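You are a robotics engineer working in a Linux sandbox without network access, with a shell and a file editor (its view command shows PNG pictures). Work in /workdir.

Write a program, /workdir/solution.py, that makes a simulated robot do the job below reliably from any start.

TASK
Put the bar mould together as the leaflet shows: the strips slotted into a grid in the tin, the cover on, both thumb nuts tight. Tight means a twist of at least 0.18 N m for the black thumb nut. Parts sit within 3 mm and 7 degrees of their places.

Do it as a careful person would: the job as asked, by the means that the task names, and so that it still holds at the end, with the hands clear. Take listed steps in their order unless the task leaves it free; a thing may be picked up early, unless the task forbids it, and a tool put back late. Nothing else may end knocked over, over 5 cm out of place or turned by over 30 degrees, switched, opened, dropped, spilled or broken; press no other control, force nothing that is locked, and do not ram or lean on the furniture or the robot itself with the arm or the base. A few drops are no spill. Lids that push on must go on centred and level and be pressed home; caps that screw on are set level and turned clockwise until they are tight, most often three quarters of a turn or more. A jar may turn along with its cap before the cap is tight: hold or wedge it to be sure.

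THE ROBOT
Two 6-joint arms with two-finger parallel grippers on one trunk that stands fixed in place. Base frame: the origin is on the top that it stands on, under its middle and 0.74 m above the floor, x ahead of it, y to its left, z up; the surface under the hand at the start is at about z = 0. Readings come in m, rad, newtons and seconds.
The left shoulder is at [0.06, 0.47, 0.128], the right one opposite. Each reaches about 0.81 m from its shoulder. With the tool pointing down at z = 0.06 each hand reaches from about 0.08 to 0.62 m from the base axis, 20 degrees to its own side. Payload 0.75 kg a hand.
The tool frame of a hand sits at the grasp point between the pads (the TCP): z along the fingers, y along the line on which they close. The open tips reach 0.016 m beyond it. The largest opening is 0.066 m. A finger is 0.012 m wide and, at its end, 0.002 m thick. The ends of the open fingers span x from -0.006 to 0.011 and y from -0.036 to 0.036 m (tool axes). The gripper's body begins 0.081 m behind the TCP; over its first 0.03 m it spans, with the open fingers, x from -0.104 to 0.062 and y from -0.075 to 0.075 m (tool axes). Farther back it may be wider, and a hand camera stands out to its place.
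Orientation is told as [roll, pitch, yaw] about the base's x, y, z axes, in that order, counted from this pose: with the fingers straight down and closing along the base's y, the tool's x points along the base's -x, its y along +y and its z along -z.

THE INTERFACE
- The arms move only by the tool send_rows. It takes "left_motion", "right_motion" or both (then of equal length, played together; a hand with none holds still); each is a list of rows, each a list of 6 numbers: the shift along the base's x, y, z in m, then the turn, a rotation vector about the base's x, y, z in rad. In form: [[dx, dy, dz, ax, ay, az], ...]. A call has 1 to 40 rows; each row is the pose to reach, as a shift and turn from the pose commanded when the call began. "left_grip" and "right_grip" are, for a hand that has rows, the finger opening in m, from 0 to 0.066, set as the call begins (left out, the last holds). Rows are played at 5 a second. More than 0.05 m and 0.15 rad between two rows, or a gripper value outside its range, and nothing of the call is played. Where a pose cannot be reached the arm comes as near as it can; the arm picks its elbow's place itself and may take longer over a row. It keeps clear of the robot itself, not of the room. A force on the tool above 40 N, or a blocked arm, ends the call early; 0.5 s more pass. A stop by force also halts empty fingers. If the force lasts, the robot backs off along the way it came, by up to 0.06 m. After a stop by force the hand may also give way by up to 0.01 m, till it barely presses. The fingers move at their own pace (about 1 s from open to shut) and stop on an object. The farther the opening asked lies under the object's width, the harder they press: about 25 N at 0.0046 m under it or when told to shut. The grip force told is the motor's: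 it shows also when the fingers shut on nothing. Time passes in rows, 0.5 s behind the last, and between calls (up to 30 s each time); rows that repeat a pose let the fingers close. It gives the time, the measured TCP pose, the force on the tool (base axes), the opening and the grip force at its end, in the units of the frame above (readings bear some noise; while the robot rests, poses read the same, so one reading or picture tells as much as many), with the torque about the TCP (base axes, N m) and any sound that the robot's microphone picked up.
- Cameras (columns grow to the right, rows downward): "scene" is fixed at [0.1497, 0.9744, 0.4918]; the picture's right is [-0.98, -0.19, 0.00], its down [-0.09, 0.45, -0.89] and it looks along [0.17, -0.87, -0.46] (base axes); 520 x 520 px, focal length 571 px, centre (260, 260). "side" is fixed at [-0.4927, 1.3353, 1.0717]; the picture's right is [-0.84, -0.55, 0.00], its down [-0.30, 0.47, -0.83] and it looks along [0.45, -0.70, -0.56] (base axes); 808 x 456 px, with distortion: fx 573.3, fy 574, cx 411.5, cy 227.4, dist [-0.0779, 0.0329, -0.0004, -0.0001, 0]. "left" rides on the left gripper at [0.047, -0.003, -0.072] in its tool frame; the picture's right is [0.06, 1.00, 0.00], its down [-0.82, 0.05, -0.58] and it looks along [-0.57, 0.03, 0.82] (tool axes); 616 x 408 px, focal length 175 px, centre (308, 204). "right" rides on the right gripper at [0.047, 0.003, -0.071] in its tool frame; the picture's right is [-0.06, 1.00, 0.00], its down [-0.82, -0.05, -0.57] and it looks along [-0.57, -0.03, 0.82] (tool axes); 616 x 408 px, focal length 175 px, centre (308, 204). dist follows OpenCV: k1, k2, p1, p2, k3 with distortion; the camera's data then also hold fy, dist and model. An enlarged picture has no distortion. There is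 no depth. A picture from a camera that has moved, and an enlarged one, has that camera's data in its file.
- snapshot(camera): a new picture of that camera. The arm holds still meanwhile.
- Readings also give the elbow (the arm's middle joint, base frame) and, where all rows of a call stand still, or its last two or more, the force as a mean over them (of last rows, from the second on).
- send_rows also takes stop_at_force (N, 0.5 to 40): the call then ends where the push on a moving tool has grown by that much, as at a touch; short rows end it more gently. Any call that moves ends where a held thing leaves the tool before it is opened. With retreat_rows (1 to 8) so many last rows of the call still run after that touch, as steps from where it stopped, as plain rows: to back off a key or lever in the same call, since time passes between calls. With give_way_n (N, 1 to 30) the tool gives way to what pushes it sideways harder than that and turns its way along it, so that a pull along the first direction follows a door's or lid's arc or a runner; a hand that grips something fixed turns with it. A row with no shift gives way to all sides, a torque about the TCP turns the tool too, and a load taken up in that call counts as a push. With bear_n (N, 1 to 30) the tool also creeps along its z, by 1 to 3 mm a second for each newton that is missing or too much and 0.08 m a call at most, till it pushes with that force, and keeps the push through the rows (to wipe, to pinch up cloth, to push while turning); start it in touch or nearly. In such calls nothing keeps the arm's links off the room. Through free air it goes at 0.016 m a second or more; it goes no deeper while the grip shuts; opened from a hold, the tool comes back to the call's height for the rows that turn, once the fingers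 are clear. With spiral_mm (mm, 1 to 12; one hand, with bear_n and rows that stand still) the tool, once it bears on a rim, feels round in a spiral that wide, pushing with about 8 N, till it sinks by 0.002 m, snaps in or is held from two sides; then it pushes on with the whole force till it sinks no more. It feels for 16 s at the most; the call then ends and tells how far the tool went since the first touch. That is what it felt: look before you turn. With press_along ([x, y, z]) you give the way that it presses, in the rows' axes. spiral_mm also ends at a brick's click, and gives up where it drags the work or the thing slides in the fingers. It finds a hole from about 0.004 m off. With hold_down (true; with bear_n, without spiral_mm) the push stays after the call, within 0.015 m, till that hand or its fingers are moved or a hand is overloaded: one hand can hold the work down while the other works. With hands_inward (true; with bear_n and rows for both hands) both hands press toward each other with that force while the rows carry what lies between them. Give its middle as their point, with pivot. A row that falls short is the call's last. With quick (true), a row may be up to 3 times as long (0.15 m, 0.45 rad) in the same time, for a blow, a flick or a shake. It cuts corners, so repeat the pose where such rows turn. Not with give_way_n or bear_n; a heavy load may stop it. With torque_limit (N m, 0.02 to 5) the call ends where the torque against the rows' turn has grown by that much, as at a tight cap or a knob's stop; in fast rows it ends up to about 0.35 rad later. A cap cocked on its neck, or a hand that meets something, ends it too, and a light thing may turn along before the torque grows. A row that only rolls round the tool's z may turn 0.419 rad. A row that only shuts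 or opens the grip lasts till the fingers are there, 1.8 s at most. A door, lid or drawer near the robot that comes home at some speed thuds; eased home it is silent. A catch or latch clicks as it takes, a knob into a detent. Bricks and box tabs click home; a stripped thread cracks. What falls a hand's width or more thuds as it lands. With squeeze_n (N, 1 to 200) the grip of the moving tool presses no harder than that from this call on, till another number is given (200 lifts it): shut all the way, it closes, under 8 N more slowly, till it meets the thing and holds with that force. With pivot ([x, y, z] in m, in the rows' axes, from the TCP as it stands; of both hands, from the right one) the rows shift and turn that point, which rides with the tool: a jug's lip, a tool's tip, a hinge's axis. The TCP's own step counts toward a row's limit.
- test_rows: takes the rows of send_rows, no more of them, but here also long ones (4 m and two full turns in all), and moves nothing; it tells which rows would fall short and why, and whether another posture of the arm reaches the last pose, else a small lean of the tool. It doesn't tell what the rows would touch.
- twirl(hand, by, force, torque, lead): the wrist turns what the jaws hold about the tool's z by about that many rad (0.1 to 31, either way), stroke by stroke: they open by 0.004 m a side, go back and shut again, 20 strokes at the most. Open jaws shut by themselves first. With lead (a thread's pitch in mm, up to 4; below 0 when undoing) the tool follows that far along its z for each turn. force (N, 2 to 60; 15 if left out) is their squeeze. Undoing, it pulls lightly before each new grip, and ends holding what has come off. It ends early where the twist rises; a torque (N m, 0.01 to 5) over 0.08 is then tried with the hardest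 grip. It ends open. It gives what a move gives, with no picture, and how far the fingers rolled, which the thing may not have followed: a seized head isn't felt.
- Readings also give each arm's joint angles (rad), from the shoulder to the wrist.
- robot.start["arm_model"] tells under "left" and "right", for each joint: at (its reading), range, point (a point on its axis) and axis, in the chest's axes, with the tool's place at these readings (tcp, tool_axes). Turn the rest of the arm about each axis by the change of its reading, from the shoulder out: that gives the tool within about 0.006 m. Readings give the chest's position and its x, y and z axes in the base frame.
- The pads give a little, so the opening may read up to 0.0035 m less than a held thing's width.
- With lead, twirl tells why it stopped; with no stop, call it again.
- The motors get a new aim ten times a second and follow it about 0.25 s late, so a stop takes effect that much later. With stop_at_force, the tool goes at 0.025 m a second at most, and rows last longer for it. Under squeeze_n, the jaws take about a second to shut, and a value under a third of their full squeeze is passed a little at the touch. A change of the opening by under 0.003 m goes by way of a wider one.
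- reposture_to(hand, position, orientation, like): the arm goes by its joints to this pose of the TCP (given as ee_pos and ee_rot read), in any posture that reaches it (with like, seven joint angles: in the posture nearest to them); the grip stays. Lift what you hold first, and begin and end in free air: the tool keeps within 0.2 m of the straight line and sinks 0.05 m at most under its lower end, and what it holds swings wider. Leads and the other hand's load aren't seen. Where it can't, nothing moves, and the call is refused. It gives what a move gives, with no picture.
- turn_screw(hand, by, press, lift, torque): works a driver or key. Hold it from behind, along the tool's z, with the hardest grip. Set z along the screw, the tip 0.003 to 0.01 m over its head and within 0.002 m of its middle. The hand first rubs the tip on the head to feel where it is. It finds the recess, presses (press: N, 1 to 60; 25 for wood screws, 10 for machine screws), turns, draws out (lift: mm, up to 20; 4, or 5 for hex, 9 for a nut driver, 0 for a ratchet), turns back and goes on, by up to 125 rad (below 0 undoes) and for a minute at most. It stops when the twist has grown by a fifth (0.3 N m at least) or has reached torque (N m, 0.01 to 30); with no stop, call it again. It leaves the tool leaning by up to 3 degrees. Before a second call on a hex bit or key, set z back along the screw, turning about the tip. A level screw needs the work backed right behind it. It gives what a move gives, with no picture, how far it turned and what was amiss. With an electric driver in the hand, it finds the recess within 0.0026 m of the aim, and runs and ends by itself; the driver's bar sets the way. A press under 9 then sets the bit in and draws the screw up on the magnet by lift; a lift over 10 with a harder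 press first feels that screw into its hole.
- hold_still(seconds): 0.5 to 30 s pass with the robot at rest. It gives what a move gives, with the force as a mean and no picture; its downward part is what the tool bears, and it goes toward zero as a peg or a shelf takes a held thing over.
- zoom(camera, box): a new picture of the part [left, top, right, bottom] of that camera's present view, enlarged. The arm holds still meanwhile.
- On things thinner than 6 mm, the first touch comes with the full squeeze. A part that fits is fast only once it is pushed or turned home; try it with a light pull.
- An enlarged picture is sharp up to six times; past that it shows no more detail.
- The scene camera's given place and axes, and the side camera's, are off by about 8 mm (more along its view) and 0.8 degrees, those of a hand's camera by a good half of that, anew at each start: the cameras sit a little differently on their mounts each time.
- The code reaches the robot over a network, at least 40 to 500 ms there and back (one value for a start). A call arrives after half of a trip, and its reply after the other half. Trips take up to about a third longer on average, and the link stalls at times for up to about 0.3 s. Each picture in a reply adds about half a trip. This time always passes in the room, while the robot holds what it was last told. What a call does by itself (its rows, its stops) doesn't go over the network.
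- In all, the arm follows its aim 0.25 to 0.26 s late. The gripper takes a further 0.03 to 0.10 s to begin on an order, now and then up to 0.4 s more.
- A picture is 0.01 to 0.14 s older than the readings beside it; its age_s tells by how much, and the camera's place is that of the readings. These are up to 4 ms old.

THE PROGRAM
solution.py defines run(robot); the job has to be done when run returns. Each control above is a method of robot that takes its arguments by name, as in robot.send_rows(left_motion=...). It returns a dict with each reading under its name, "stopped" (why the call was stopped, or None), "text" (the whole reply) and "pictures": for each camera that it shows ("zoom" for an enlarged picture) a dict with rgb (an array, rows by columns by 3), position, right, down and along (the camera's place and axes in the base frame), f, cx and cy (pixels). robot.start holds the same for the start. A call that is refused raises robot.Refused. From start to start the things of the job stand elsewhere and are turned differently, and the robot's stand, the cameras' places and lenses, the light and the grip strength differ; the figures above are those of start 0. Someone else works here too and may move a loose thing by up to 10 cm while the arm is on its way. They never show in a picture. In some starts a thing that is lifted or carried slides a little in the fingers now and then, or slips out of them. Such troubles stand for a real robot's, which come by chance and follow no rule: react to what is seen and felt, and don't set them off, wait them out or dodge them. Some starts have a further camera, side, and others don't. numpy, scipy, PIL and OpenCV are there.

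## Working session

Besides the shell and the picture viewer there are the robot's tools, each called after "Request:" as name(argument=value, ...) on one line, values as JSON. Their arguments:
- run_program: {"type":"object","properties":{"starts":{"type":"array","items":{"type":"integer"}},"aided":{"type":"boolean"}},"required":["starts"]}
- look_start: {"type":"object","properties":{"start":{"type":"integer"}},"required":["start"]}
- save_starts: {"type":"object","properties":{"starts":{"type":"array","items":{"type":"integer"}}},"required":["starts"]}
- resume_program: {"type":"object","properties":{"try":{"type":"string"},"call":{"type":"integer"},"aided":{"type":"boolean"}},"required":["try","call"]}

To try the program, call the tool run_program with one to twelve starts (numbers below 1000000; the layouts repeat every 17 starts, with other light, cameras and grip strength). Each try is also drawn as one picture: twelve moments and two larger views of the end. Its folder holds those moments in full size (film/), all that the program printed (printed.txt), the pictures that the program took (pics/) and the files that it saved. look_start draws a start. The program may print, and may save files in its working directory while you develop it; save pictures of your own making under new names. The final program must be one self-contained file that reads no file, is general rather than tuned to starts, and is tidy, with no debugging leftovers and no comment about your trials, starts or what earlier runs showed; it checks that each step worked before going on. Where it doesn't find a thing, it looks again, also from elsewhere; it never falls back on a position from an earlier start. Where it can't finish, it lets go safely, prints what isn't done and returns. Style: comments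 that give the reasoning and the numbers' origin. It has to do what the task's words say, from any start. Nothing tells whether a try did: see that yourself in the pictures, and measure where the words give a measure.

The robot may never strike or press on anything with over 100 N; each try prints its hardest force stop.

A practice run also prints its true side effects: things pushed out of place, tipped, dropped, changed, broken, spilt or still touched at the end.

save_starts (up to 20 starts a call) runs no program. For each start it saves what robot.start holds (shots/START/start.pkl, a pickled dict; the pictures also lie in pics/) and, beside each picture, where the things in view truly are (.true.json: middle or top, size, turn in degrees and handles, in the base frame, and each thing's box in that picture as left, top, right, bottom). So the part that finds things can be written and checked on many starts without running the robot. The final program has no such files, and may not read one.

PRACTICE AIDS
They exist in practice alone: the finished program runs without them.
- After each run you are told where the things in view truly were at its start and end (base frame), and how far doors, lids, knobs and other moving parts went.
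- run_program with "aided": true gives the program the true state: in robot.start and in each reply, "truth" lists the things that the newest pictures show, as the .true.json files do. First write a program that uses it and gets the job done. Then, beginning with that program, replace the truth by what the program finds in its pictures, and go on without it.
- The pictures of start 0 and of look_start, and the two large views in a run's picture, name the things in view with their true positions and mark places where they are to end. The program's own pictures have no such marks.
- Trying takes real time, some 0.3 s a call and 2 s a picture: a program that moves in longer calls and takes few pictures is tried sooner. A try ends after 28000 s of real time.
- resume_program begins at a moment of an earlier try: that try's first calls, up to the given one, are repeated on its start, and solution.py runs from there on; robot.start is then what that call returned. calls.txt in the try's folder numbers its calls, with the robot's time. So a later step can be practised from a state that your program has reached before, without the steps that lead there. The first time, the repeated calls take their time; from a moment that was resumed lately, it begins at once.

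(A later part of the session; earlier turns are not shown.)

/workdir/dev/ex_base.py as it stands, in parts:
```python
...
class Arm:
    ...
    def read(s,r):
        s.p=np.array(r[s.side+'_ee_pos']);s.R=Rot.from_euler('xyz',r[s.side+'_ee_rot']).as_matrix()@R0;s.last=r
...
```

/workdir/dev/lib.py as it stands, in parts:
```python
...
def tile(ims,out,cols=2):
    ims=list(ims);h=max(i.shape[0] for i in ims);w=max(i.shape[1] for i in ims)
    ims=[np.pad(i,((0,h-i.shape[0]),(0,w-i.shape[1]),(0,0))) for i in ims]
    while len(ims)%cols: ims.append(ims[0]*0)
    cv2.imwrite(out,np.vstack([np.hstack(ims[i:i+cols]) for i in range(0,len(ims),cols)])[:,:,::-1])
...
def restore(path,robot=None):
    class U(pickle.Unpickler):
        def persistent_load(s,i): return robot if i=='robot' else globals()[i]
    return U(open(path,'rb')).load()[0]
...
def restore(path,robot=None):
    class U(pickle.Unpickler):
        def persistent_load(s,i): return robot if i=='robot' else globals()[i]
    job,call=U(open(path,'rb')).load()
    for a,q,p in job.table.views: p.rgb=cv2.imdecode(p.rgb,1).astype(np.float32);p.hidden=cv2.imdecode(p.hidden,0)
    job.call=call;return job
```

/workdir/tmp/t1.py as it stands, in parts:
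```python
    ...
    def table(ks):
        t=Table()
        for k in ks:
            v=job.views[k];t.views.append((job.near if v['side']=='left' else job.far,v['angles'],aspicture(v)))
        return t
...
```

```bash
cd /workdir; cat src/50_arm.py
```

```text
# ---------------------------------------------------------------- the arms

class Chain:
    """The six moving joints of an arm, from the arm model of the start."""

    def __init__(self, start, side):
        model, chest = start["arm_model"][side], np.array(start["chest position"])
        self.moving = moving = np.ptp(model["range"], axis=1) > 0
        self.zero, self.range = np.array(model["at"])[moving], np.array(model["range"])[moving]
        self.points = np.array(model["point"])[moving] + chest
        axes = np.array(model["axis"])[moving]
        self.axes = axes / norm(axes, axis=1)[:, None]
        self.tool = frame(model["tcp"] + chest, nearest_rotation(np.transpose(model["tool_axes"])))

    def walk(self, angles):
        """The tool's pose, and a point on each joint's axis with its direction."""
        pose, points, axes = np.eye(4), [], []
        for point, axis, angle in zip(self.points, self.axes, angles - self.zero):
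            points.append(pose[:3, :3] @ point + pose[:3, 3])
            axes.append(pose[:3, :3] @ axis)
            turn = spin(axis * angle)
            pose = pose @ frame(point - turn @ point, turn)
        return pose @ self.tool, np.array(points), np.array(axes)

    def pose(self, angles):
        return self.walk(angles)[0]

    def angles(self, pose, near):
        """Newton's method from a nearby posture; None where the pose is out of reach."""
        for _ in range(40):
            reached, points, axes = self.walk(near)
            off = gap(reached, pose)
            if np.abs(off).max() < 1e-6:
                return near
            jacobian = np.c_[np.cross(axes, reached[:3, 3] - points), axes].T
            step = np.linalg.solve(jacobian.T @ jacobian + 1e-7 * np.eye(6), jacobian.T @ off)
            near = near + step / max(np.abs(step).max() / 0.3, 1)
        return None

    def levers(self, angles):
        """Gravity's lever at each joint, for the mass of the hand and for that of the elbow."""
        pose, points, axes = self.walk(angles)
        hand = np.cross(axes, carry(pose, [0, 0, -0.1]) - points)[:, 2]
        elbow = np.cross(axes[1], points[2] - points[1])[2]
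        return hand, elbow


# Before a joint moves, its command must lead it by its friction and by gravity's pull
# (rad, and rad for each metre of lever; both fitted to commands and readings).
PLAY = np.array([2.0, 9.5, 6.5, 2.6, 3.2, 2.4]) * 1e-3
DROOP = np.array([0, 35, 35, 0, 0, 0]) * 1e-3
FLIP = 2.5e-3                   # a smaller turning round is mostly the readings' noise
RUN_UP = np.array([12, 12, 15, 20, 20, 20]) * 1e-3      # well over a joint's jump of 9e-3
# What the constant errors leave unexplained, fading over 0.15 m or 1 rad of travel.
STRAY = np.r_[[0.4 * MM] * 3, [0.002] * 3]
STRETCHED = 0.4                 # the elbow's angle 3 mm short of full reach
BENT = np.array([0, 0, 1.7, 0, 1.5, 0])     # elbow up, fingers down
TRAVEL = 0.125                  # with the TCP this high, what it holds clears the studs by 3 cm
WIDE_OPEN = 66 * MM
FINGERTIP = 16.5 * MM           # beyond the TCP
VIEW = [103, 0, 513, 272]       # the part of a hand's picture that the gripper leaves most free


def aloft(pose):
    return raised(pose, max(TRAVEL - pose[2, 3], 0))


def stations(start, goal):
    """Up, across and down; a short way is gone straight."""
    way = gap(start, goal)
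    if norm(way[:2]) < 10 * MM and norm(way[3:]) < 0.1:
        return [goal]
    return [aloft(pose) for pose in (start, goal) if pose[2, 3] < TRAVEL - 8 * MM] + [goal]


def camera_pose(picture):
    axes = np.transpose([picture["right"], picture["down"], picture["along"]])
    return frame(picture["position"], nearest_rotation(axes))


class Arm:
    """Moves and sees in true poses, that is, with the believed errors taken out."""

    def __init__(self, robot, side, belief):
        self.robot, self.side, self.belief = robot, side, belief
        self.chain = Chain(robot.start, side)
        self.shoulder = self.chain.points[0]
        self.home = hand_pose([0.3, 0.9 * self.shoulder[1], 0.25])
        self.mount = inv(self.pose_read(robot.start)) @ camera_pose(robot.start["pictures"][side])
        self.zeros, self.sag, self.load, self.skew, self.stray = ((side, n) for n in range(5))
        belief.renew(self.zeros, [0.04] * 6)
        belief.renew(self.sag, [0.08] * 5)
        belief.renew(self.load, [0] * 5)
        belief.renew(self.skew, [4 * MM, 4 * MM, 9 * MM, 0.01, 0.01, 0.01])
        belief.renew(self.stray, STRAY)
        self.angles, self.slack, self.mounts = self.chain.zero, np.zeros(6), []
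        self.calibrated = False
        self.take(robot.start)
        self.axis = self.command[:3, 2]

    # ---- where it is

    def pose_read(self, reply):
        turn = Rotation.from_euler("xyz", reply[self.side + "_ee_rot"]).as_matrix()
        return frame(reply[self.side + "_ee_pos"], turn @ FINGERS_DOWN)

    def take(self, reply):
        """Read a reply. Joints and pose bear separate noise, so their mean is used."""
        self.reply, self.opening = reply, reply[self.side + "_width"]
        told = np.array(reply[self.side + "_joint angles"])[self.chain.moving]
        solved = self.chain.angles(self.pose_read(reply), told)
        before, self.angles = self.angles, told if solved is None else (told + solved) / 2
        way = gap(self.chain.pose(before), self.chain.pose(self.angles))
        keep = np.exp(-norm(way[:3]) / 0.15 - norm(way[3:]))
        self.belief.fade(self.stray, keep, STRAY * np.sqrt(1 - keep ** 2))
        # Rows count from the command, which is taken to lead the joints as in free air.
        self.command = self.command_for(self.angles, self.slack)

    def errors(self, angles):
        hand, elbow = self.chain.levers(angles)
        sag = self.belief[self.sag] + self.belief[self.load]
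        return self.belief[self.zeros] + np.r_[0, sag[:4], 0] * hand + np.eye(6)[1] * sag[4] * elbow

    def pose(self, angles=None):
        angles = self.angles if angles is None else angles
        return shifted(self.chain.pose(angles + self.errors(angles)), self.belief[self.stray])

    def camera(self, angles=None):
        return self.pose(angles) @ self.mount @ twist(self.belief[self.skew])

    def keys(self):
        return [self.zeros, self.sag, self.load, self.stray]

    def posture(self, pose, near=None, spare=0.03):
        """The joint readings at which the tool truly has this pose, with so many rad to spare."""
        near = self.angles if near is None else near
        true = self.chain.angles(shifted(pose, -self.belief[self.stray]), near + self.errors(near))
        if true is not None:
            angles = wrapped(true - self.errors(true - self.errors(true)))
            low, high = self.chain.range.T
            if np.all((angles > low + spare) & (angles < high - spare)) \
                    and true[2] > STRETCHED + 3 * spare:
                return angles
        raise Trouble(f"the {self.side} arm does not reach {pose[:3, 3].round(3)}")

    def distance(self, point):
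        return norm(point[:2] - self.shoulder[:2])

    # ---- planning

    def route(self, first, goal, step, turn=0.09):
        """Postures from first to goal, along a straight line that does not cut in toward the
        shoulder. The tool turns as the joints would, which keeps the wrist within its range."""
        start, last = self.pose(first), self.posture(goal, first)
        ends = np.array([start[:3, 3], goal[:3, 3]]) - self.shoulder
        count = int(max(norm(ends[1] - ends[0]) / step, np.abs(last - first).max() / turn,
                        norm(gap(start, goal)[3:]) / turn)) + 1
        postures = [first]
        for share in np.arange(1, count + 1) / count:
            point = ends[0] + share * (ends[1] - ends[0])
            point[:2] *= max(norm(ends[:, :2], axis=1).min() / norm(point[:2]), 1)
            axes = self.pose(first + share * (last - first))[:3, :3]
            postures.append(self.posture(frame(self.shoulder + point, axes), postures[-1]))
        return postures[1:]

    def reaches(self, pose):
        """With enough to spare for corrections: 0.15 rad a joint, about 15 mm of stretch."""
        try:
            self.posture(aloft(pose), self.posture(pose, spare=0.15), spare=0.1)
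        except Trouble:
            return False
        return True

    def can(self, *goals):
        """Whether the robot, which keeps clear of itself, would travel to these poses in turn."""
        postures, rows = [self.angles], [np.zeros(6)]
        try:
            for goal in goals:
                inward = (self.shoulder - goal[:3, 3]) * [1, 1, 0] / self.distance(goal[:3, 3])
                margin = shifted(goal, 6 * MM * inward - [0, 0, 4 * MM])
                for station in (*stations(self.pose(postures[-1]), goal), margin):
                    postures += self.route(postures[-1], station, 0.15, 0.8)
        except Trouble:
            return False
        for angles in postures[1:]:
            row = gap(self.command, self.chain.pose(angles))
            beyond = row - 2 * np.pi * np.r_[0, 0, 0, row[3:]] / (norm(row[3:]) + 1e-9)
            rows.append(min(row, beyond, key=lambda candidate: norm(candidate - rows[-1])))
        answer = self.robot.test_rows(**{self.side + "_motion": np.array(rows[1:41]).tolist()})
        return "short by" not in answer["text"]

    # ---- moving

    def command_for(self, angles, slack):
        return self.chain.pose(angles + slack + DROOP * self.chain.levers(angles)[0])

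    def send(self, rows, grip=None, **options):
        """Play rows. Only a torque limit that was asked for may stop them; True if it did."""
        options[self.side + "_motion"] = np.asarray(rows, float).tolist()
        if grip is not None:
            options[self.side + "_grip"] = float(grip)
        try:
            self.take(self.robot.send_rows(**options))
        except self.robot.Refused as refusal:
            raise Trouble(f"refused: {refusal}") from None
        stopped = self.reply["stopped"]
        self.axis = spin(rows[-1][3:]) @ self.axis
        if stopped:     # the robot then takes the measured pose for its command
            self.command = self.pose_read(self.reply)
            self.axis = self.command[:3, 2]
        if stopped and not ("torque_limit" in options and "torque" in stopped):
            raise Trouble(stopped)
        return bool(stopped)

    def unfold(self):
        """Go home by the joints, which also works from full stretch and fixes the command."""
        if self.angles[2] < STRETCHED:
            # A straight elbow may fold either way; with the wrist at its stop, only upward.
            stop = np.r_[self.angles[:4], self.chain.range[4, 1], self.angles[5]]
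            folded = stop + [0, -0.3, 0.6, 0, 0, 0]
            postures = np.r_[np.linspace(self.angles, stop, 6), np.linspace(stop, folded, 7)]
            self.send([gap(self.command, self.chain.pose(angles)) for angles in postures])
        like = np.zeros(len(self.chain.moving))
        like[self.chain.moving] = self.chain.angles(self.home, BENT)
        try:
            self.take(self.robot.reposture_to(hand=self.side, position=self.home[:3, 3].tolist(),
                                              orientation=[0, 0, 0], like=like.tolist()))
            self.axis = self.home[:3, 2]
        except self.robot.Refused:
            self.travel(self.home)

    def go(self, goal, step=25 * MM, grip=None, touching=False):
        """In a straight line, by about step a row. A move that may end in touch keeps its push."""
        postures = self.route(self.angles, goal, step)
        if len(postures) > 30:      # keeps a call under half a turn
            self.go(self.pose(postures[len(postures) // 2]), step, grip, touching)
            return self.go(goal, step, None, touching)
        commands = []
        for before, after in zip([self.angles] + postures, postures + postures[-1:]):
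            self.slack = np.clip(self.slack + (after - before) * PLAY / FLIP, -PLAY, PLAY)
            commands.append(self.command_for(after, self.slack))
        self.send([gap(self.command, pose) for pose in commands], grip)
        if "short by" in self.reply["text"]:
            raise Trouble(f"the {self.side} arm fell short")
        # A joint that overshot rests within its play.
        self.slack = np.clip(self.slack + postures[-1] - self.angles, -PLAY, PLAY)
        self.command = commands[-1] if touching else self.command_for(self.angles, self.slack)

    def travel(self, goal, grip=None):
        for station in stations(self.pose(), goal):
            self.go(station, grip=grip)

    def approach(self, goal, probes, within):
        """Come down to goal until the probes (tool frame) are that near their places sideways.

        The joints stick and slip, so a small correction misses by as much as it mends. A run-up
        in which every joint slides repeats to 0.6 mm, and its miss can be aimed off."""
        there = self.posture(goal)
        way = self.posture(raised(goal, 12 * MM)) - there
        run_up = self.pose(there + np.where(way < 0, -1, 1) * np.maximum(np.abs(way), RUN_UP))
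        for attempt in range(9):
            target = raised(goal, 3 * MM * (attempt == 0))      # the first miss may be that large
            self.go(run_up, step=8 * MM, touching=attempt > 0)
            self.go(target, step=4 * MM, touching=True)
            off = (carry(self.pose(), probes) - carry(target, probes)) * [1, 1, 0.4]
            if attempt and norm(off, axis=1).max() < within * (1 + attempt / 12):
                return
            self.command = shifted(self.command,
                                   gap(target, self.pose()) * max(0.8 - 0.2 * attempt, 0.4))

    def roll(self, wrist, step, sink=0.0, **options):
        """Turn about the tool's z till the last joint reads wrist; down is clockwise.

        The axis must be the very one commanded. Half a degree off, the turn would swing the
        wrist round, the large joints would change their play and the hand its height by 7 mm."""
        by = self.angles[5] - wrist
        count = int(abs(by) / step) + 1
        whole = np.r_[self.axis * sink, self.axis * by]
        stopped = self.send(np.outer(np.arange(1, count + 1) / count, whole), **options)
        if stopped:
            self.relax()
        return stopped

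    def relax(self):
        """Put the command in the middle of the joints' play, so that a jolt moves none of them."""
        row = gap(self.command, self.command_for(self.angles, np.zeros(6)))
        self.slack = np.zeros(6)
        self.send([row])

    def wind_up(self, torque):
        """Turn on in small steps, and tell whether what is held stands that twist at rest."""
        for _ in range(8):
            self.roll(self.angles[5] - 0.05, 0.03)
            if self.reply[self.side + "_torque"][2] > torque:
                return True
        return False

    def grip(self, opening, squeeze=200):
        command = self.command
        self.send(np.zeros((1, 6)), opening, squeeze_n=squeeze)
        self.command = command

    # ---- seeing

    def look(self, *boxes):
        tiles = [self.robot.zoom(camera=self.side, box=list(box))["pictures"]["zoom"]
                 for box in boxes or [VIEW]]
        # The picture's place is a third reading, once the mount that it assumes is averaged out.
        told = camera_pose(tiles[0])
        self.mounts.append(untwist(inv(self.chain.pose(self.angles) @ self.mount) @ told))
        tool = told @ inv(self.mount @ twist(np.mean(self.mounts, axis=0)))
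        self.angles = self.angles + (self.chain.angles(tool, self.angles) - self.angles) / 3
        picture = Picture(tiles)
        if not self.calibrated and self.opening > WIDE_OPEN - MM:
            self.calibrate(picture)
        self.hide_fingers(picture)
        return picture

    def hide_fingers(self, picture):
        into_camera = inv(self.mount @ twist(self.belief[self.skew]))
        for side in SIGNS:
            corners = picture.project(carry(into_camera, finger_corners(self.opening, side)))
            outer, front, back, inner = corners
            # The knuckle bulges out level with the point up the outer edge.
            far = 10 * picture.f
            picture.hide([outer + [side * far, 0], outer, front, back, back + 10 * (inner - back),
                          outer + [side * far, far]])

    def calibrate(self, picture):
        """The open fingers are a known shape at a known place, which shows how the camera sits."""
        def pose_of():
            return inv(self.mount @ twist(self.belief[self.skew]))

        pose, spread = self.belief.expect(pose_of, [self.skew])
        fit = Fit(picture, finger_edges(WIDE_OPEN), pose, spread + np.diag(FIT_FLOOR ** 2) * 4)
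        self.calibrated = fit.good.mean() > 0.6
        if self.calibrated:
            self.belief.absorb(pose_of, [self.skew], fit)

    def view_of(self, thing):
        """The thing's pose in the camera's frame as a function, and the unknowns in it."""
        return lambda: inv(self.camera()) @ thing.pose(), self.keys() + [self.skew] + thing.keys()

    def fit(self, picture, thing, guessed=None):
        """Where the pose was guessed from this very picture, the search keeps that near to it."""
        pose, spread = self.belief.expect(*self.view_of(thing))
        spread = 2 * spread + np.diag(FIT_FLOOR ** 2) * 9
        if guessed is not None:
            spread = inv(inv(spread) + np.diag(guessed ** -2.0))
        return Fit(picture, thing.edges, pose, spread)

    def see(self, picture, thing, least=0.6, guessed=None):
        """Fit a thing, and believe the fit if that share of the edges in view is found."""
        fit = self.fit(picture, thing, guessed)
        if fit.good.sum() < max(least * fit.shown.sum(), 0.15 * len(thing.edges), 8):
            return False
        self.belief.absorb(*self.view_of(thing), fit)
        return True

    def hide(self, picture, thing):
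        into_camera = inv(self.camera()) @ thing.pose()
        pixels = picture.project(carry(into_camera, thing.edges[:, :3]))
        picture.hide(cv2.convexHull(pixels[pixels.max(1) < 5e3].astype(np.float32))[:, 0])
```

```bash
cd /workdir; cat src/30_edges.py src/35_shapes.py src/40_belief.py
```

```text
# ---------------------------------------------------------------- fitting edges in a picture

# How an edge looks, going outward across it.
METAL = 0    # grey metal, then brown table or wood
DARK = 1     # black plastic, then anything lighter
BAR = 2      # the middle of a strip's top face: a light bar between darker sides
CREASE = 3   # any change of shade, as where a strip's top face meets a chamfer
END = 4      # a chamfer's outer end: grey, then the dark slot or wood
VOTES = np.array([1, 1, 1, 1.5, 4])     # a strip has few ends, and a crease often does not show

ROUGH = 0.5 * MM    # the shapes are no truer than this; a nut's lobes stand out so far
FIT_FLOOR = np.r_[[0.1 * MM] * 3, [0.05 * DEG] * 3]


def line(start, end, outward, kind, spacing=3 * MM, wall=0.0, bend=0.0):
    """Points on a straight edge, as rows of position, tangent, outward direction, kind, the
    height of the wall under the edge and the radius to which it is rounded."""
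    start, end = np.asarray(start, float), np.asarray(end, float)
    length = norm(end - start)
    count = max(round(length / spacing), 1)
    return np.array([[*(start + (end - start) * (i + 0.5) / count), *((end - start) / length),
                      *outward, kind, wall, bend] for i in range(count)])


def circle(height, radius, kind, count, wall=0.0):
    angles = np.arange(count) * 2 * np.pi / count
    return np.array([[radius * c, radius * s, height, -s, c, 0, c, s, 0, kind, wall, 0]
                     for c, s in zip(np.cos(angles), np.sin(angles))])


def outline(edges, eye):
    """The edges' points as seen from there: where a wall is in view, its foot is the outline."""
    points, tangent, outward = edges[:, :3].copy(), edges[:, 3:6], edges[:, 6:9]
    down = np.cross(tangent, outward)
    down *= -np.sign(down[:, 2:])
    points += down * edges[:, 10:11] * (((eye - points) * outward).sum(1) > edges[:, 11])[:, None]
    graze = np.cross(tangent, eye - points)
    graze *= (np.sign((graze * outward).sum(1)) / norm(graze, axis=1))[:, None]
    return np.c_[points + graze * edges[:, 11:], edges[:, 3:]]


def placed(pose, edges):
    axes = pose[:3, :3].T
    return np.c_[carry(pose, edges[:, :3]), edges[:, 3:6] @ axes, edges[:, 6:9] @ axes, edges[:, 9:]]


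class Picture:
    """One or more enlargements from one camera pose, joined at the scale of the first."""

    def __init__(self, tiles):
        self.f = tiles[0]["f"]
        spans = []
        for tile in tiles:
            scale = self.f / tile["f"]
            low = -np.array([tile["cx"], tile["cy"]]) * scale
            spans.append((low, low + np.array(tile["rgb"].shape[1::-1]) * scale, scale))
        origin = np.min([low for low, _, _ in spans], axis=0)
        self.size = np.round(np.max([high for _, high, _ in spans], axis=0) - origin).astype(int)
        self.centre = -origin - 0.5     # cx and cy count from the first pixel's corner
        self.rgb = np.zeros((self.size[1], self.size[0], 3), np.float32)
        for tile, (low, high, scale) in zip(tiles, spans):
            x, y = low - origin + (scale - 1) / 2
            warped = cv2.warpAffine(tile["rgb"], np.array([[scale, 0, x], [0, scale, y]]),
                                    tuple(map(int, self.size)), borderMode=cv2.BORDER_REPLICATE)
            (left, top), (right, bottom) = np.round([low - origin, high - origin]).astype(int)
            self.rgb[top:bottom, left:right] = warped[top:bottom, left:right]
        self.hidden = np.zeros(self.rgb.shape[:2], np.uint8)

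    def hide(self, corners):
        corners = np.clip(corners, -3e4, 3e4).round().astype(np.int32)
        cv2.fillPoly(self.hidden, [corners], 1)
        cv2.polylines(self.hidden, [corners], True, 1, round(self.f / 50))

    def project(self, points):
        """Pixels of points in the camera's frame; those behind it land far outside."""
        depth = points[..., 2:]
        return np.where(depth > 5 * MM, points[..., :2] / np.maximum(depth, MM) * self.f, 1e4) \
            + self.centre

    def inside(self, pixels, margin=3):
        framed = np.clip(pixels, margin, self.size - 1 - margin)
        column, row = np.moveaxis(framed.round().astype(int), -1, 0)
        return np.all(framed == pixels, axis=-1) & (self.hidden[row, column] == 0)

    def colours(self, pixels):
        pixels = pixels.astype(np.float32)
        return cv2.remap(self.rgb, pixels[..., 0], pixels[..., 1], cv2.INTER_LINEAR,
                         borderMode=cv2.BORDER_REPLICATE)


def redness(rgb):
    """Near 0 on metal, 0.25 to 0.7 on the table and on wood; the 12 damps the grain."""
    return np.log((rgb[..., 0] + 12) / (rgb[..., 2] + 12))


class Sighting:
    """A model's edges as a pose puts them into a picture, and the evidence across each."""

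    STEP = 0.5   # pixels between samples across an edge

    def __init__(self, picture, edges, pose):
        edges = outline(edges, inv(pose)[:3, 3])
        seen = placed(pose, edges)
        pixels = picture.project(seen[:, :3])
        self.index = np.flatnonzero(picture.inside(pixels))
        self.picture, self.pixels = picture, pixels[self.index]
        edges, seen = edges[self.index], seen[self.index]
        self.kind = edges[:, 9].astype(int)
        points = seen[:, :3]
        along = picture.project(points + 0.1 * MM * seen[:, 3:6]) - self.pixels
        self.along = along / (norm(along, axis=1)[:, None] + 1e-12)
        across = self.along[:, ::-1] * [-1, 1]
        outward = ((picture.project(points + 0.1 * MM * seen[:, 6:9]) - self.pixels) * across).sum(1)
        self.across = across * np.where(outward < 0, -1, 1)[:, None]
        self.scale = np.abs(outward) / (0.1 * MM)
        self.half_bar = np.maximum(self.scale * STRIP_THICK / 2, 1.2)
        # Pixels across the edge for each metre and radian of a twist of the model.
        push = np.c_[self.across, -(self.across * points[:, :2]).sum(1) / points[:, 2]]
        push = push * picture.f / points[:, 2:] @ pose[:3, :3]
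        self.jacobian = np.c_[push, np.cross(edges[:, :3], push)]

    def scan(self, reach):
        """Rate each place within reach pixels from 0 to 1, and find the peaks' exact places."""
        half = int((reach + self.half_bar.max() + 4) / self.STEP)
        self.offsets = np.arange(-half, half + 1) * self.STEP
        grid = self.pixels[:, None] + self.across[:, None] * self.offsets[:, None]
        # Average along the edge, but stay on the strip's narrow top face at a crease.
        width = np.where(self.kind >= CREASE, 0.35, 1.0)[:, None] * self.along
        rgb = np.mean([self.picture.colours(grid + k * width[:, None]) for k in range(-2, 3)], 0)
        light = rgb.mean(2)
        rows, columns = np.indices(light.shape)

        def slope(values):   # a step of 1, blurred by one pixel, gives 1
            return ndimage.gaussian_filter1d(values, 2, axis=1, order=1, mode="nearest") * 5

        def beside(values, pixels):
            return ndimage.map_coordinates(values, [rows, columns + pixels / self.STEP],
                                           order=1, mode="nearest")

        # Ratios tell edges apart in any light; differences place them without a bias.
        within, half_bar = beside(light, -2.0), self.half_bar[:, None]
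        blue = slope(rgb[..., 2])
        ratio = slope(np.log(rgb[..., 2] + 20))
        red, reddening = rgb[..., 0], slope(redness(rgb)) / 0.25
        rating = {METAL: reddening * (within > 55),
                  DARK: np.maximum(slope(np.log(red + 20)) / 0.3, reddening) * (within < 140),
                  BAR: np.minimum(beside(ratio, -half_bar), -beside(ratio, half_bar)) / 0.25,
                  CREASE: np.abs(ratio) / 0.15, END: -ratio / 0.2}
        sharp = {METAL: slope(red) - 1.3 * blue, DARK: slope(red),
                 BAR: beside(blue, -half_bar) - beside(blue, half_bar), CREASE: np.abs(blue),
                 END: -blue}
        which = [(self.kind == kind)[:, None] for kind in rating]
        rating, sharp = np.select(which, list(rating.values())), np.select(which, list(sharp.values()))
        self.rating = np.tanh(np.maximum(rating, 0)) * self.picture.inside(grid, 2)
        before, after = np.roll(sharp, 1, 1), np.roll(sharp, -1, 1)
        peak = (sharp > before) & (sharp >= after) & (sharp > 0)
        self.peaks = peak * ndimage.maximum_filter1d(self.rating, 5, axis=1)
        self.places = self.offsets + self.STEP / 2 * (before - after) \
            / np.minimum(before - 2 * sharp + after, -1e-6)

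    def scores(self, twists, blur):
        """Total rating that each of these twists would reach, forgiving blur pixels."""
        size = 2 * int(blur / self.STEP) + 1
        rating = ndimage.uniform_filter1d(ndimage.maximum_filter1d(self.rating, size, axis=1),
                                          size, axis=1)
        columns = np.round((twists @ self.jacobian.T - self.offsets[0]) / self.STEP).astype(int)
        columns = np.clip(columns, 0, len(self.offsets) - 1)
        return rating[np.arange(len(rating)), columns] @ VOTES[self.kind]

    def nearest(self, window):
        """For each point the offset of the best peak near it, and whether there is one."""
        merit = self.peaks * np.exp(-0.5 * (self.offsets / window) ** 2)
        best, rows = merit.argmax(1), np.arange(len(merit))
        return self.places[rows, best], merit[rows, best] > 0.3


class Fit:
    """The pose of a model that best explains a picture, given how far off it may be."""

    def __init__(self, picture, edges, pose, spread):
        self.twist = np.zeros(6)
        self.information, self.pull = np.zeros((6, 6)), np.zeros(6)
        self.good, self.shown = np.zeros(len(edges), bool), np.zeros(len(edges), bool)
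        prior = inv(spread)
        if self.search(picture, edges, pose, spread, prior):
            self.refine(picture, edges, pose, prior)
        self.pose = pose @ twist(self.twist)

    def search(self, picture, edges, pose, spread, prior):
        """Try a shrinking cloud of poses, so that the nearest wrong edge does not catch the fit."""
        random = np.random.default_rng(0)
        cloud = spread * 1.5 ** 2
        for _ in range(12):
            sighting = Sighting(picture, edges, pose @ twist(self.twist))
            if not len(sighting.index):
                return False
            jacobian = sighting.jacobian
            wander = np.sqrt(((jacobian @ cloud) * jacobian).sum(1))
            if np.percentile(wander, 95) < 0.7:
                break
            sighting.scan(min(3 * wander.max(), 90))
            steps = random.standard_normal((1500, 6)) @ np.linalg.cholesky(cloud).T
            tried = self.twist + steps
            merit = sighting.scores(steps, max(0.2 * np.median(wander), 0.5)) \
                - 0.25 * ((tried @ prior) * tried).sum(1)
            best = tried[np.argsort(-merit)[:40]]
            self.twist = best.mean(0)
            cloud = np.cov(best.T) + 0.05 * cloud
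        return True

    def refine(self, picture, edges, pose, prior):
        for window in (2.5, 2.0, 1.5, 1.5):
            sighting = Sighting(picture, edges, pose @ twist(self.twist))
            if not len(sighting.index):
                return
            sighting.scan(3 * window)
            offsets, found = sighting.nearest(window)
            jacobian, step = sighting.jacobian, np.zeros(6)
            # Neighbours on an edge share their errors, so each counts as good to 0.8 pixels only.
            trust = found * VOTES[sighting.kind] / 0.8 ** 2
            for _ in range(4):
                misfit = offsets - jacobian @ step
                weighted = jacobian.T * trust / (1 + (misfit / (0.4 * window)) ** 2)
                information = weighted @ jacobian
                step = np.linalg.solve(information + prior, weighted @ offsets - prior @ self.twist)
            self.twist = self.twist + step
        self.information, self.pull = information, prior @ self.twist
        self.shown[sighting.index] = True
        self.good[sighting.index] = found & (np.abs(misfit) < np.maximum(sighting.scale * ROUGH, 1))


# ---------------------------------------------------------------- the shapes, as edges

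SIGNS = (1, -1)


def finger_corners(opening, side):
    """A fingertip's outline as the hand's camera sees it (tool frame, fitted to pictures):
    a point up the outer edge, the tip's two corners, a point up the inner edge."""
    corners = np.array([[15.4, 14.2, -17.4], [8.75, -0.8, 16.6], [-2, 0, 16.6], [-16.3, 4, -23.4]])
    return (corners * MM + [0, opening / 2, 0]) * [1, side, 1]


def finger_edges(opening):
    edges = []
    for side in SIGNS:
        outer, front, back, inner = finger_corners(opening, side)
        tip = back + [10.75 * MM, 0, 0]
        edges += [line(front, outer, (1, 0, 0.5), DARK, 1.5 * MM)[3:],
                  line(back, tip, (0, -side, 1), DARK, 1.2 * MM)[2:-1],
                  line(back, inner, (-1, -side, 0), DARK, 2 * MM)[2:]]
    return np.vstack(edges)


def tin_edges():
    """Origin in the middle of the rim, x from stud to stud. The round corners are left out."""
    (long, wide), (ear, tab) = TIN_HALF, EAR_HALF
    edges = []
    for a in SIGNS:
        edges += [line((7 * MM - long, a * wide, 0), (long - 7 * MM, a * wide, 0), (0, a, 0), METAL),
                  line((a * ear, 2 * MM - tab, 0), (a * ear, tab - 2 * MM, 0), (a, 0, 0), METAL)]
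        for b in SIGNS:
            edges += [line((a * long, b * (tab + 4 * MM), 0), (a * long, b * (wide - 7 * MM), 0),
                           (a, 0, 0), METAL),
                      line((a * (long + 3 * MM), b * tab, 0), (a * (ear - 2 * MM), b * tab, 0),
                           (0, b, 0), METAL)]
    return np.vstack(edges)


def strip_edges(length):
    """Origin in the middle of the top face, x along it. Only a long strip's top has slots."""
    slots = np.arange(-2, 3) * PITCH if length == LONG else np.zeros(0)
    starts = np.r_[-length / 2, slots + SLOT / 2] + CHAMFER
    ends = np.r_[slots - SLOT / 2, length / 2] - CHAMFER
    edges = []
    for start, end in zip(starts, ends):
        edges.append(line((start + MM, 0, 0), (end - MM, 0, 0), (0, 1, 0), BAR))
        # Both ends of each chamfer, since either may be the only one that the light brings out.
        edges += [line((x, -MM, 0), (x, MM, 0), np.array([way, 0, 1]) / 2 ** 0.5, kind, wall=wall)
                  for x, way in ((start, -1), (end, 1))
                  for kind, wall in ((CREASE, 0), (END, CHAMFER * 2 ** 0.5))]
    return np.vstack(edges)


def box_edges(half, top, high, kind, bend=0.0):
    long, wide = half - bend
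    edges = []
    for a in SIGNS:
        for start, end, outward in (((-long + MM, a * wide), (long - MM, a * wide), (0, a, 0)),
                                    ((a * long, MM - wide), (a * long, wide - MM), (a, 0, 0))):
            spacing = min(3 * MM, norm(np.subtract(start, end)) / 8)
            edges.append(line((*start, top - bend), (*end, top - bend), outward, kind, spacing,
                              high - 2 * bend, bend))
    return np.vstack(edges)


def cover_edges():
    """Origin in the middle of the plate's top face, x from hole to hole."""
    return np.vstack([box_edges(COVER_HALF, 0, PLATE, METAL),
                      box_edges(HANDLE_HALF, HANDLE_TOP, HANDLE_HIGH, DARK, HANDLE_BEND)])


def nut_edges():
    """Origin in the middle of the underside. The ten lobes, 0.5 mm proud, average out."""
    return np.vstack([circle(NUT_HIGH - MM, NUT_WIDE / 2, DARK, 40, wall=10 * MM),
                      circle(NUT_HIGH, BORE / 2, DARK, 12)])
# ---------------------------------------------------------------- what is believed

def doubt(x, y, z, roll, pitch, yaw):
    """Standard deviations given in mm and degrees."""
    return np.r_[np.array([x, y, z]) * MM, np.array([roll, pitch, yaw]) * DEG]


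class Belief:
    """One Kalman filter over the arms' errors and the things' poses.

    The readings are centimetres and degrees off, but off by a few constants (joint zeros, sag,
    the camera's mount). Every picture of a known shape tells about these and the shape at once.
    """

    def __init__(self):
        self.mean, self.spread, self.slots = np.zeros(0), np.zeros((0, 0)), {}

    def __getitem__(self, key):
        return self.mean[self.slots[key]]

    def renew(self, key, deviations):
        """Begin, or begin again, with these unknowns at 0 and tied to nothing else."""
        if key not in self.slots:
            self.slots[key] = len(self.mean) + np.arange(len(deviations))
            self.mean = np.pad(self.mean, (0, len(deviations)))
            self.spread = np.pad(self.spread, (0, len(deviations)))
        self.fade(key, 0.0, deviations)

    def fade(self, key, keep, deviations):
        """Keep only a share of what is known of these unknowns, and add so much doubt: to each
        by itself or, given as rows, in ways in which they change together."""
        slots = self.slots[key]
        self.mean[slots] *= keep
        self.spread[slots] *= keep
        self.spread[:, slots] *= keep
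        ways = deviations if np.ndim(deviations) == 2 else np.diag(deviations)
        self.spread[np.ix_(slots, slots)] += ways.T @ ways

    def slope(self, pose_of, keys):
        """A pose that depends on these unknowns, and its twist for a change of each."""
        pose = pose_of()
        slope = np.zeros((6, len(self.mean)))
        for slot in np.concatenate([self.slots[key] for key in set(keys)]):
            self.mean[slot] += 1e-5
            change = inv(pose) @ pose_of()
            self.mean[slot] -= 1e-5
            slope[:, slot] = np.r_[change[:3, 3], change[2, 1], change[0, 2], change[1, 0]] / 1e-5
        return pose, slope

    def expect(self, pose_of, keys):
        pose, slope = self.slope(pose_of, keys)
        return pose, slope @ self.spread @ slope.T

    def absorb(self, pose_of, keys, fit):
        """Take in a fit of that pose; three rounds, as the first errors are not small."""
        before = self.mean.copy()
        # No picture is trusted beyond FIT_FLOOR, however many points it has.
        soften = inv(fit.information @ np.diag(FIT_FLOOR ** 2) + np.eye(6))
        information, pull = soften @ fit.information, soften @ fit.pull
        for _ in range(3):
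            pose, slope = self.slope(pose_of, keys)
            off = untwist(inv(pose) @ fit.pose) + slope @ (self.mean - before)
            shared = self.spread @ slope.T
            gain = shared @ inv(information @ slope @ shared + np.eye(6))
            self.mean = before + gain @ (pull + information @ off)
        self.spread = self.spread - gain @ information @ shared.T
        self.spread = (self.spread + self.spread.T) / 2


class Thing:
    """A rigid shape, standing free or riding on a carrier (another thing or a hand)."""

    def __init__(self, belief, name, edges, half, shape=None):
        self.belief, self.name, self.edges = belief, name, edges
        self.half, self.shape = np.array(half), shape       # its footprint; what a search matches
        self.carrier, self.base = None, None

    def put(self, pose, doubt, carrier=None):
        """Say anew where it is (base frame), and how sure that is along its own axes."""
        self.carrier = carrier
        self.base = inv(carrier.pose()) @ pose if carrier else pose
        self.belief.renew(self, doubt)

    def local(self):
        return self.base @ twist(self.belief[self])

    def pose(self):
        return self.carrier.pose() @ self.local() if self.carrier else self.local()

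    def keys(self):
        return [self] + (self.carrier.keys() if self.carrier else [])
```

```bash
cd /workdir; cat dev/drop.py dev/wrap.py dev/resume.py tmp/lib.py tmp/ed.py; cat t
```

```text
DROPS=globals().get('DROPS',1)
def experiment(robot):
    job=Job(robot);job.insist(job.set_up)
    rng=np.random.default_rng(int(abs(sum(robot.start['left_joint angles']))*1e4))
    state={'n':0}
    low=Job.lower
    def lower(s,arm,part,place,aside,within):
        if arm is s.near and state['n']<DROPS and part is s.cover and norm(place()[:2,3]-s.tin.pose()[:2,3])<.01:
            state['n']+=1
            goal=lambda h:raised(place(),h)@inv(part.local())
            share=rng.uniform(0.3,2.2)
            a,b,c=arm.pose(),shifted(goal(part.steps[0]+25*MM),aside),goal(part.steps[0]+20*MM)
            if share<1: arm.go(arm.pose(arm.route(arm.angles,aloft(b),0.01)[int(share*len(arm.route(arm.angles,aloft(b),0.01)))]))
            else:
                arm.travel(b);arm.go(shifted(b,gap(b,c)*min(share-1,1)))
            p=part.pose()
            arm.grip(0.03);arm.grip(0);robot.zoom(camera=arm.side,box=VIEW)
            t=[t for t in robot.truth if 'cover' in t['name']]
            print('drop %.2f'%share,'from',p[:3,3]*1000,round(heading(p)/DEG),'->',t and (t[0]['centre'],t[0]['yaw'],t[0]['tilt']))
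            say('DROP',share,t)
            state['p']=p
            raise Trouble('dropped')
        return low(s,arm,part,place,aside,within)
    Job.lower=lower
    if DROPS==1:
        try: job.seat(job.cover)
        except Trouble as t: print(t)
        job.recover()
        for off in ([0,0],[0.05,-0.08],[-0.04,0.03]): job.survey(state['p'][:2,3]+off)
        job.truth=robot.truth;checkpoint(job,'dropped');robot.snapshot(camera='scene')
    else:
        ok=False
        for _ in range(2): ok=ok or job.insist(job.seat,job.cover)
        print('seated',ok);job.use(None)
import pickle,time,traceback,os
np.set_printoptions(precision=2,suppress=True,linewidth=200)
LOG=[];OUT=open('trace.txt','w');OVER=[]
def say(*a): print('#%d'%(len(LOG)-1),*a,file=OUT,flush=True)
class Rec:
    def __init__(s,robot): s.r=robot; s.start=robot.start; s.Refused=robot.Refused; s.truth=[]; s.clock=0; s.keep('start',{},robot.start)
    def keep(s,name,kw,r):
        d={k:v for k,v in r.items() if k!='pictures'}
        d['pictures']={c:{k:v for k,v in p.items() if k!='rgb'} for c,p in r.get('pictures',{}).items()}
        LOG.append((name,kw,d))
        s.clock=r.get('clock',s.clock)
        if r.get('truth'): s.truth=r['truth']
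        if r.get('stopped'): say('STOPPED',name,r['stopped'])
        odd=[l for l in r.get('text','').split('\n') if not l.startswith(('clock','left_','right_','chest','left joints','right joints','taken','1.5','stopped')) and 'times; it has' not in l and l.strip() and 'every row' not in l]
        if odd and name!='start': say('TEXT',name,' | '.join(odd)[:600])
    def __getattr__(s,name):
        def f(**kw):
            r=getattr(s.r,name)(**kw); s.keep(name,kw,r); return r
        return f
def _draw(picture,E,T,good):
    if not hasattr(picture,'marks'): picture.marks=[];picture.call=len(LOG)-1;OVER.append(picture)
    picture.marks.append((picture.project(carry(T,outline(E,inv(T)[:3,3])[:,:3])),good))
def _flush(keep=0):
    while len(OVER)>keep:
        p=OVER.pop(0);im=np.clip(p.rgb,0,255).astype(np.uint8)
        for px,good in p.marks:
            for u,g in zip(px,good):
                if abs(u).max()<4000: cv2.circle(im,tuple(int(x) for x in u*16),12,(0,255,0) if g else (255,0,0),-1,cv2.LINE_AA,4)
        cv2.imwrite('ov%04d.jpg'%p.call,im[:,:,::-1],[1,92])
_Fit=Fit.__init__;LAST=[None]
def _Fit2(s,*a): _Fit(s,*a);LAST[0]=s
Fit.__init__=_Fit2
def true_of(robot,thing):
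    key={'st':'slotted','th':'thumb'}.get(thing.name[:2]) if not thing.name.startswith('the ') else {'the cover':'cover','the tin':'tin'}.get(thing.name)
    if not key or not robot.truth: return ''
    c=carry(thing.pose(),[0,0,{'slotted':-.015,'thumb':.008,'cover':.014,'tin':-.009}[key]])
    T=[t for t in robot.truth if key in t['name'] and (key!='tin' or 'cover' not in t['name'])]
    if not T: return ''
    t=min(T,key=lambda t:norm(t['centre']-c))
    return 'TRUE-B %s yaw %.1f tilt %s/%.1f'%(((t['centre']-c)*1000).round(1),(t['yaw']-heading(thing.pose())/DEG+90)%180-90,t['tilt'],np.arccos(min(thing.pose()[2,2],1))/DEG)
_see=Arm.see
def _see2(s,picture,thing,*a,**k):
    ok=_see(s,picture,thing,*a,**k);f=LAST[0];E=thing.edges
    cr=E[:,9]>=CREASE
    say('see',s.side[0],thing.name,'OK' if ok else 'NO','%d/%d'%(f.good.sum(),f.shown.sum()),'cr %d/%d'%(f.good[cr].sum(),f.shown[cr].sum()) if cr.any() else '','HELD' if thing.carrier is s else '','tw',(f.twist*1000).round(1),'st',(s.belief[thing]*1000).round(1),true_of(s.robot,thing))
    _draw(picture,E,f.pose,f.good);_flush(1);return ok
Arm.see=_see2
def _trace(cls,name,show=lambda r:r):
    f=getattr(cls,name)
    def g(s,*a,**k):
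        if cls is Job: say('>>>',name,*[x.name for x in a if isinstance(x,Thing)],'clock',s.arms[0].robot.clock)
        r=f(s,*a,**k)
        if show: say(name,'->',show(r))
        return r
    setattr(cls,name,g)
_p=lambda P:None if P is None else ((P[:3,3]*1000).round(1),round(heading(P)/DEG))
_trace(Arm,'can');_trace(Table,'match',_p);_trace(Job,'plan',lambda r:r and (_p(r[0]),np.arccos(-r[0][2,2]).round(2),_p(r[1])));_trace(Job,'bare_places',lambda r:[(round(x[0],1),_p(x[1])) for x in r[:4]])
for _n in ('find','pick','lower','let_go','relay','tighten'): _trace(Job,_n,None)
_roll=Arm.roll
def _roll2(s,*a,**k):
    p=s.pose();r=_roll(s,*a,**k);say('roll',a,k,r,'q6 %.2f'%s.angles[5],'w',s.opening,'T',s.reply[s.side+'_torque'],'moved',gap(p,s.pose())[:3]*1000,[t['yaw'] for t in s.robot.truth if 'thumb' in t['name']]);return r
Arm.roll=_roll2
_seat=Job.insist
def _seat2(s,step,*a):
    if a and a[0]: checkpoint(s,('' if step==s.seat else 'tighten_')+a[0].name.replace(' ','_'))
    return _seat(s,step,*a)
Job.insist=_seat2
_hold=Job.check_hold
def _hold2(s,arm,part):
    _hold(s,arm,part)
    if part.unseen: say('held',part.name,true_of(arm.robot,part))
Job.check_hold=_hold2
_T=Trouble.__init__
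def _T2(s,*a):
    _T(s,*a)
    if 'does not reach' not in a[0]: say('TROUBLE',*a)
Trouble.__init__=_T2
_go=Arm.go
def _go2(s,goal,*a,**k):
    r=_go(s,goal,*a,**k);say('go',s.side[0],goal[:3,3]*1000,'off',gap(goal,s.pose())*1000,'F',s.reply[s.side+'_force'],'w',s.opening);return r
Arm.go=_go2
_grip=Arm.grip
def _grip2(s,o,*a,**k):
    r=_grip(s,o,*a,**k);say('grip',s.side[0],o,'w',s.opening,s.reply[s.side+'_finger_force']);return r
Arm.grip=_grip2
def tr(robot,name):
    for t in robot.truth:
        if name in t['name']: say('   truth',t['name'],t['centre'],t['yaw'],t['tilt'],t['foot_top_z'])
_run=globals().get('run')
def run(robot):
    robot=Rec(robot);t0=time.time()
    try: (globals().get('experiment') or _run)(robot)
    except Exception:
        say(traceback.format_exc());print(traceback.format_exc()[-700:])
    finally:
        _flush();pickle.dump(LOG,open('log.pkl','wb'));print('calls',len(LOG),'real %.0f'%(time.time()-t0))
class _P(pickle.Pickler):
    def persistent_id(s,o):
        if isinstance(o,Rec): return 'robot'
        if isinstance(o,type) and globals().get(o.__name__) is o and o.__name__ in('Job','Arm','Belief','Thing','Chain','Strip','Cover','Nut','Part','Table','Shape','Picture'): return o.__name__
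def checkpoint(job,name):
    import copy,gzip
    views=job.table.views;small=[]
    for a,q,p in views:
        p=copy.copy(p);p.rgb=cv2.imencode('.jpg',p.rgb.astype(np.uint8),[1,95])[1];p.hidden=cv2.imencode('.png',p.hidden)[1];p.__dict__.pop('marks',0);small.append((a,q,p))
    job.table.views=small
    with open('ck_%s.pkl'%name,'wb') as f: _P(f).dump((job,len(LOG)-1))
    job.table.views=views;say('CHECKPOINT',name)
def restore(robot,path):
    class U(pickle.Unpickler):
        def persistent_load(s,i): return robot if i=='robot' else globals()[i]
    job=U(open(path,'rb')).load()[0]
    for a,q,p in job.table.views: p.rgb=cv2.imdecode(p.rgb,1).astype(np.float32);p.hidden=cv2.imdecode(p.hidden,0)
    return job

def experiment(robot):
    import glob
    src=open('/workdir/tmp/resume.txt').read().split() if False else RESUME
    job=restore(robot,'/workdir/runs/%s/ck_%s.pkl'%tuple(src))
    for a in job.arms: a.take(robot.start)
    steps=[(job.seat,p) for p in (*job.strips,job.cover,*job.nuts)]+[(job.tighten,n) for n in job.nuts]
    names=[('' if s==job.seat else 'tighten_')+p.name.replace(' ','_') for s,p in steps]
    try:
        for s,p in steps[names.index(src[1]):]:
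            print(p.name,job.insist(s,p))
    except Trouble as t: print('Stopped',t)
    job.use(None)
exec(open('/workdir/dev/lib.py').read().replace("os.path.dirname(os.path.dirname(os.path.abspath(__file__)))","'/workdir'"))
def sub(f,a,b,n=1):
    f='/workdir/'+(f if '/' in f else 'src/'+[x for x in __import__('os').listdir('/workdir/src') if x.startswith(f)][0])
    s=open(f).read();assert s.count(a)>=1,(f,a);assert n==0 or s.count(a)==1,('many',f,a);open(f,'w').write(s.replace(a,b))
def between(f,a,b,new):
    f='/workdir/'+(f if '/' in f else 'src/'+[x for x in __import__('os').listdir('/workdir/src') if x.startswith(f)][0])
    s=open(f).read();i=s.index(a);j=s.index(b,i) if b else len(s);open(f,'w').write(s[:i]+new+s[j:])
#!/bin/bash
# t RUN START from to [grep]: compact trace
awk -v a="$3" -v b="$4" '$0~a{p=1} p&&b!=""&&$0~b{exit} p' /workdir/runs/$1_start$2/trace.txt | grep -E "${5:-.}" | sed -E 's/array//g; s/np.float64//g; s/ +/ /g; s/\[ /[/g; s/ \]/]/g; s/thumb //; s/the commanded pose is now the measured one//' | cut -c1-${W:-170}
```

```bash
cd /workdir; cat dev/lib.py; ls runs/031_start401 runs/031_start401/pics | head -60
```

```text
"""dev: load src/*.py into one namespace"""
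import glob,sys,os,pickle,json
_root=os.path.dirname(os.path.dirname(os.path.abspath(__file__)))
for _f in sorted(glob.glob(_root+'/src/*.py')):
    exec(compile(open(_f).read(),_f,'exec'),globals())
np.set_printoptions(precision=4,suppress=True,linewidth=170)
def loadpic(f):
    d=json.load(open(f.replace('.png','.json')))
    d={k:(np.array(v) if isinstance(v,list) else v) for k,v in d.items()}
    d['rgb']=cv2.imread(f)[:,:,::-1].copy();d['file']=f
    return d
def loadrun(d):
    """log entries with rgb put back"""
    L=pickle.load(open(d+'/log.pkl','rb'))
    files=sorted(f for f in glob.glob(d+'/pics/*.png') if not f.split('/')[-1].startswith('000_'))
    for c,p in L[0][2]['pictures'].items(): p['rgb']=cv2.imread(d+'/pics/000_%s.png'%c)[:,:,::-1].copy()
    k=0
    for n,kw,r in L[1:]:
        for c,p in r.get('pictures',{}).items():
            p['rgb']=cv2.imread(files[k])[:,:,::-1].copy();p['file']=files[k];k+=1
    return L
def overlay(picture,items,sc=1,gamma=1.0):
    """items: (edges, pose in camera, good or None)"""
    im=(np.clip(picture.rgb/255,0,1)**gamma*255).astype(np.uint8)
    if sc!=1: im=cv2.resize(im,None,fx=sc,fy=sc,interpolation=cv2.INTER_CUBIC if sc>1 else cv2.INTER_AREA)
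    for E,T,good in items:
        px=picture.project(carry(T,outline(E,inv(T)[:3,3])[:,:3]))
        for i,u in enumerate(px):
            if abs(u).max()<4000:
                c=(255,255,0) if good is None else (0,255,0) if good[i] else (255,0,0)
                cv2.circle(im,tuple(int(x) for x in((u+.5)*sc-.5)*16),16,c,-1,cv2.LINE_AA,4)
    return im
def tile(ims,out,cols=2):
    ims=list(ims);h=max(i.shape[0] for i in ims);w=max(i.shape[1] for i in ims)
    ims=[np.pad(i,((0,h-i.shape[0]),(0,w-i.shape[1]),(0,0))) for i in ims]
    while len(ims)%cols: ims.append(ims[0]*0)
    cv2.imwrite(out,np.vstack([np.hstack(ims[i:i+cols]) for i in range(0,len(ims),cols)])[:,:,::-1])
class Replay:
    """serves logged pictures"""
    def __init__(s,L): s.start=L[0][2];s.L=L;s.queue=[]
    def zoom(s,**kw): return s.queue.pop(0)
    snapshot=zoom
def truth_pose(t):
    return upright(t['centre'],t['yaw']*DEG)
def restore(path,robot=None):
    class U(pickle.Unpickler):
        def persistent_load(s,i): return robot if i=='robot' else globals()[i]
    return U(open(path,'rb')).load()[0]
def aspicture(v):
    p=Picture.__new__(Picture);p.rgb=v['rgb'].astype(np.float32);p.hidden=v['hidden'].copy();p.f=v['f'];p.centre=v['centre'];p.size=np.array(p.rgb.shape[1::-1]);return p
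def restore(path,robot=None):
    class U(pickle.Unpickler):
        def persistent_load(s,i): return robot if i=='robot' else globals()[i]
    job,call=U(open(path,'rb')).load()
    for a,q,p in job.table.views: p.rgb=cv2.imdecode(p.rgb,1).astype(np.float32);p.hidden=cv2.imdecode(p.hidden,0)
    job.call=call;return job
runs/031_start401:
calls.txt
ck_dropped.pkl
film
film.png
log.pkl
ov0007.jpg
ov0009.jpg
ov0011.jpg
ov0013.jpg
ov0015.jpg
ov0017.jpg
ov0019.jpg
ov0021.jpg
ov0023.jpg
ov0027.jpg
ov0029.jpg
ov0031.jpg
ov0035.jpg
ov0043.jpg
ov0045.jpg
ov0047.jpg
pics
printed.txt
solution.py
trace.txt

runs/031_start401/pics:
000_left.json
000_left.png
000_right.json
000_right.png
000_scene.json
000_scene.png
000_side.json
000_side.png
006_zoom.json
006_zoom.png
009_zoom.json
009_zoom.png
011_zoom.json
011_zoom.png
014_zoom.json
014_zoom.png
017_zoom.json
017_zoom.png
019_zoom.json
019_zoom.png
022_zoom.json
022_zoom.png
025_zoom.json
025_zoom.png
027_zoom.json
027_zoom.png
030_zoom.json
030_zoom.png
035_zoom.json
035_zoom.png
037_zoom.json
037_zoom.png
```

```bash
cd /workdir; cat > tmp/d1.py <<'E'
exec(open('/workdir/tmp/lib.py').read())
ims=[]
for s in range(401,411):
    j=restore('runs/031_start%d/ck_dropped.pkl'%s)
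    t=[t for t in j.truth if 'cover' in t['name']]
    print(s,len(j.table.views),t and {k:t[0][k] for k in t[0] if k not in('box',)})
    a,q,p=j.table.views[-3]
    ims.append(cv2.resize(p.rgb.astype(np.uint8),None,fx=.6,fy=.6,interpolation=cv2.INTER_AREA))
tile(ims,'tmp/o.png',4)
E
python3 tmp/d1.py
```

```text
401 10 {'name': 'bar mould cover', 'centre': [0.254, 0.059, 0.038], 'size': [0.256, 0.136, 0.032], 'yaw': 147.0, 'tilt': 20, 'foot_top_z': [0.0, 0.076]}
402 15 {'name': 'bar mould cover', 'centre': [0.352, 0.242, 0.071], 'size': [0.256, 0.136, 0.032], 'yaw': -90.0, 'tilt': 14, 'foot_top_z': [0.039, 0.103]}
403 15 {'name': 'bar mould cover', 'centre': [0.263, 0.158, 0.043], 'size': [0.256, 0.136, 0.032], 'yaw': 90.0, 'tilt': 24, 'foot_top_z': [0.0, 0.085]}
404 17 {'name': 'bar mould cover', 'centre': [0.247, 0.158, 0.039], 'size': [0.256, 0.136, 0.032], 'yaw': 90.0, 'tilt': 21, 'foot_top_z': [0.0, 0.078]}
405 11 {'name': 'bar mould cover', 'centre': [0.315, 0.135, 0.066], 'size': [0.256, 0.136, 0.032], 'yaw': 91.0, 'tilt': 4, 'foot_top_z': [0.042, 0.091]}
406 15 {'name': 'bar mould cover', 'centre': [0.366, 0.138, 0.074], 'size': [0.256, 0.136, 0.032], 'yaw': 89.0, 'tilt': 0, 'foot_top_z': [0.058, 0.09]}
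407 16 {'name': 'bar mould cover', 'centre': [0.344, 0.144, 0.069], 'size': [0.256, 0.136, 0.032], 'yaw': -90.0, 'tilt': 14, 'foot_top_z': [0.037, 0.101]}
408 15 {'name': 'bar mould cover', 'centre': [0.367, 0.185, 0.058], 'size': [0.256, 0.136, 0.032], 'yaw': 90.0, 'tilt': 0, 'foot_top_z': [0.042, 0.074]}
409 15 {'name': 'bar mould cover', 'centre': [0.245, 0.193, 0.039], 'size': [0.256, 0.136, 0.032], 'yaw': -90.0, 'tilt': 20, 'foot_top_z': [0.0, 0.077]}
410 16 {'name': 'bar mould cover', 'centre': [0.27, 0.07, 0.05], 'size': [0.256, 0.136, 0.032], 'yaw': -55.0, 'tilt': 16, 'foot_top_z': [0.0, 0.1]}
```

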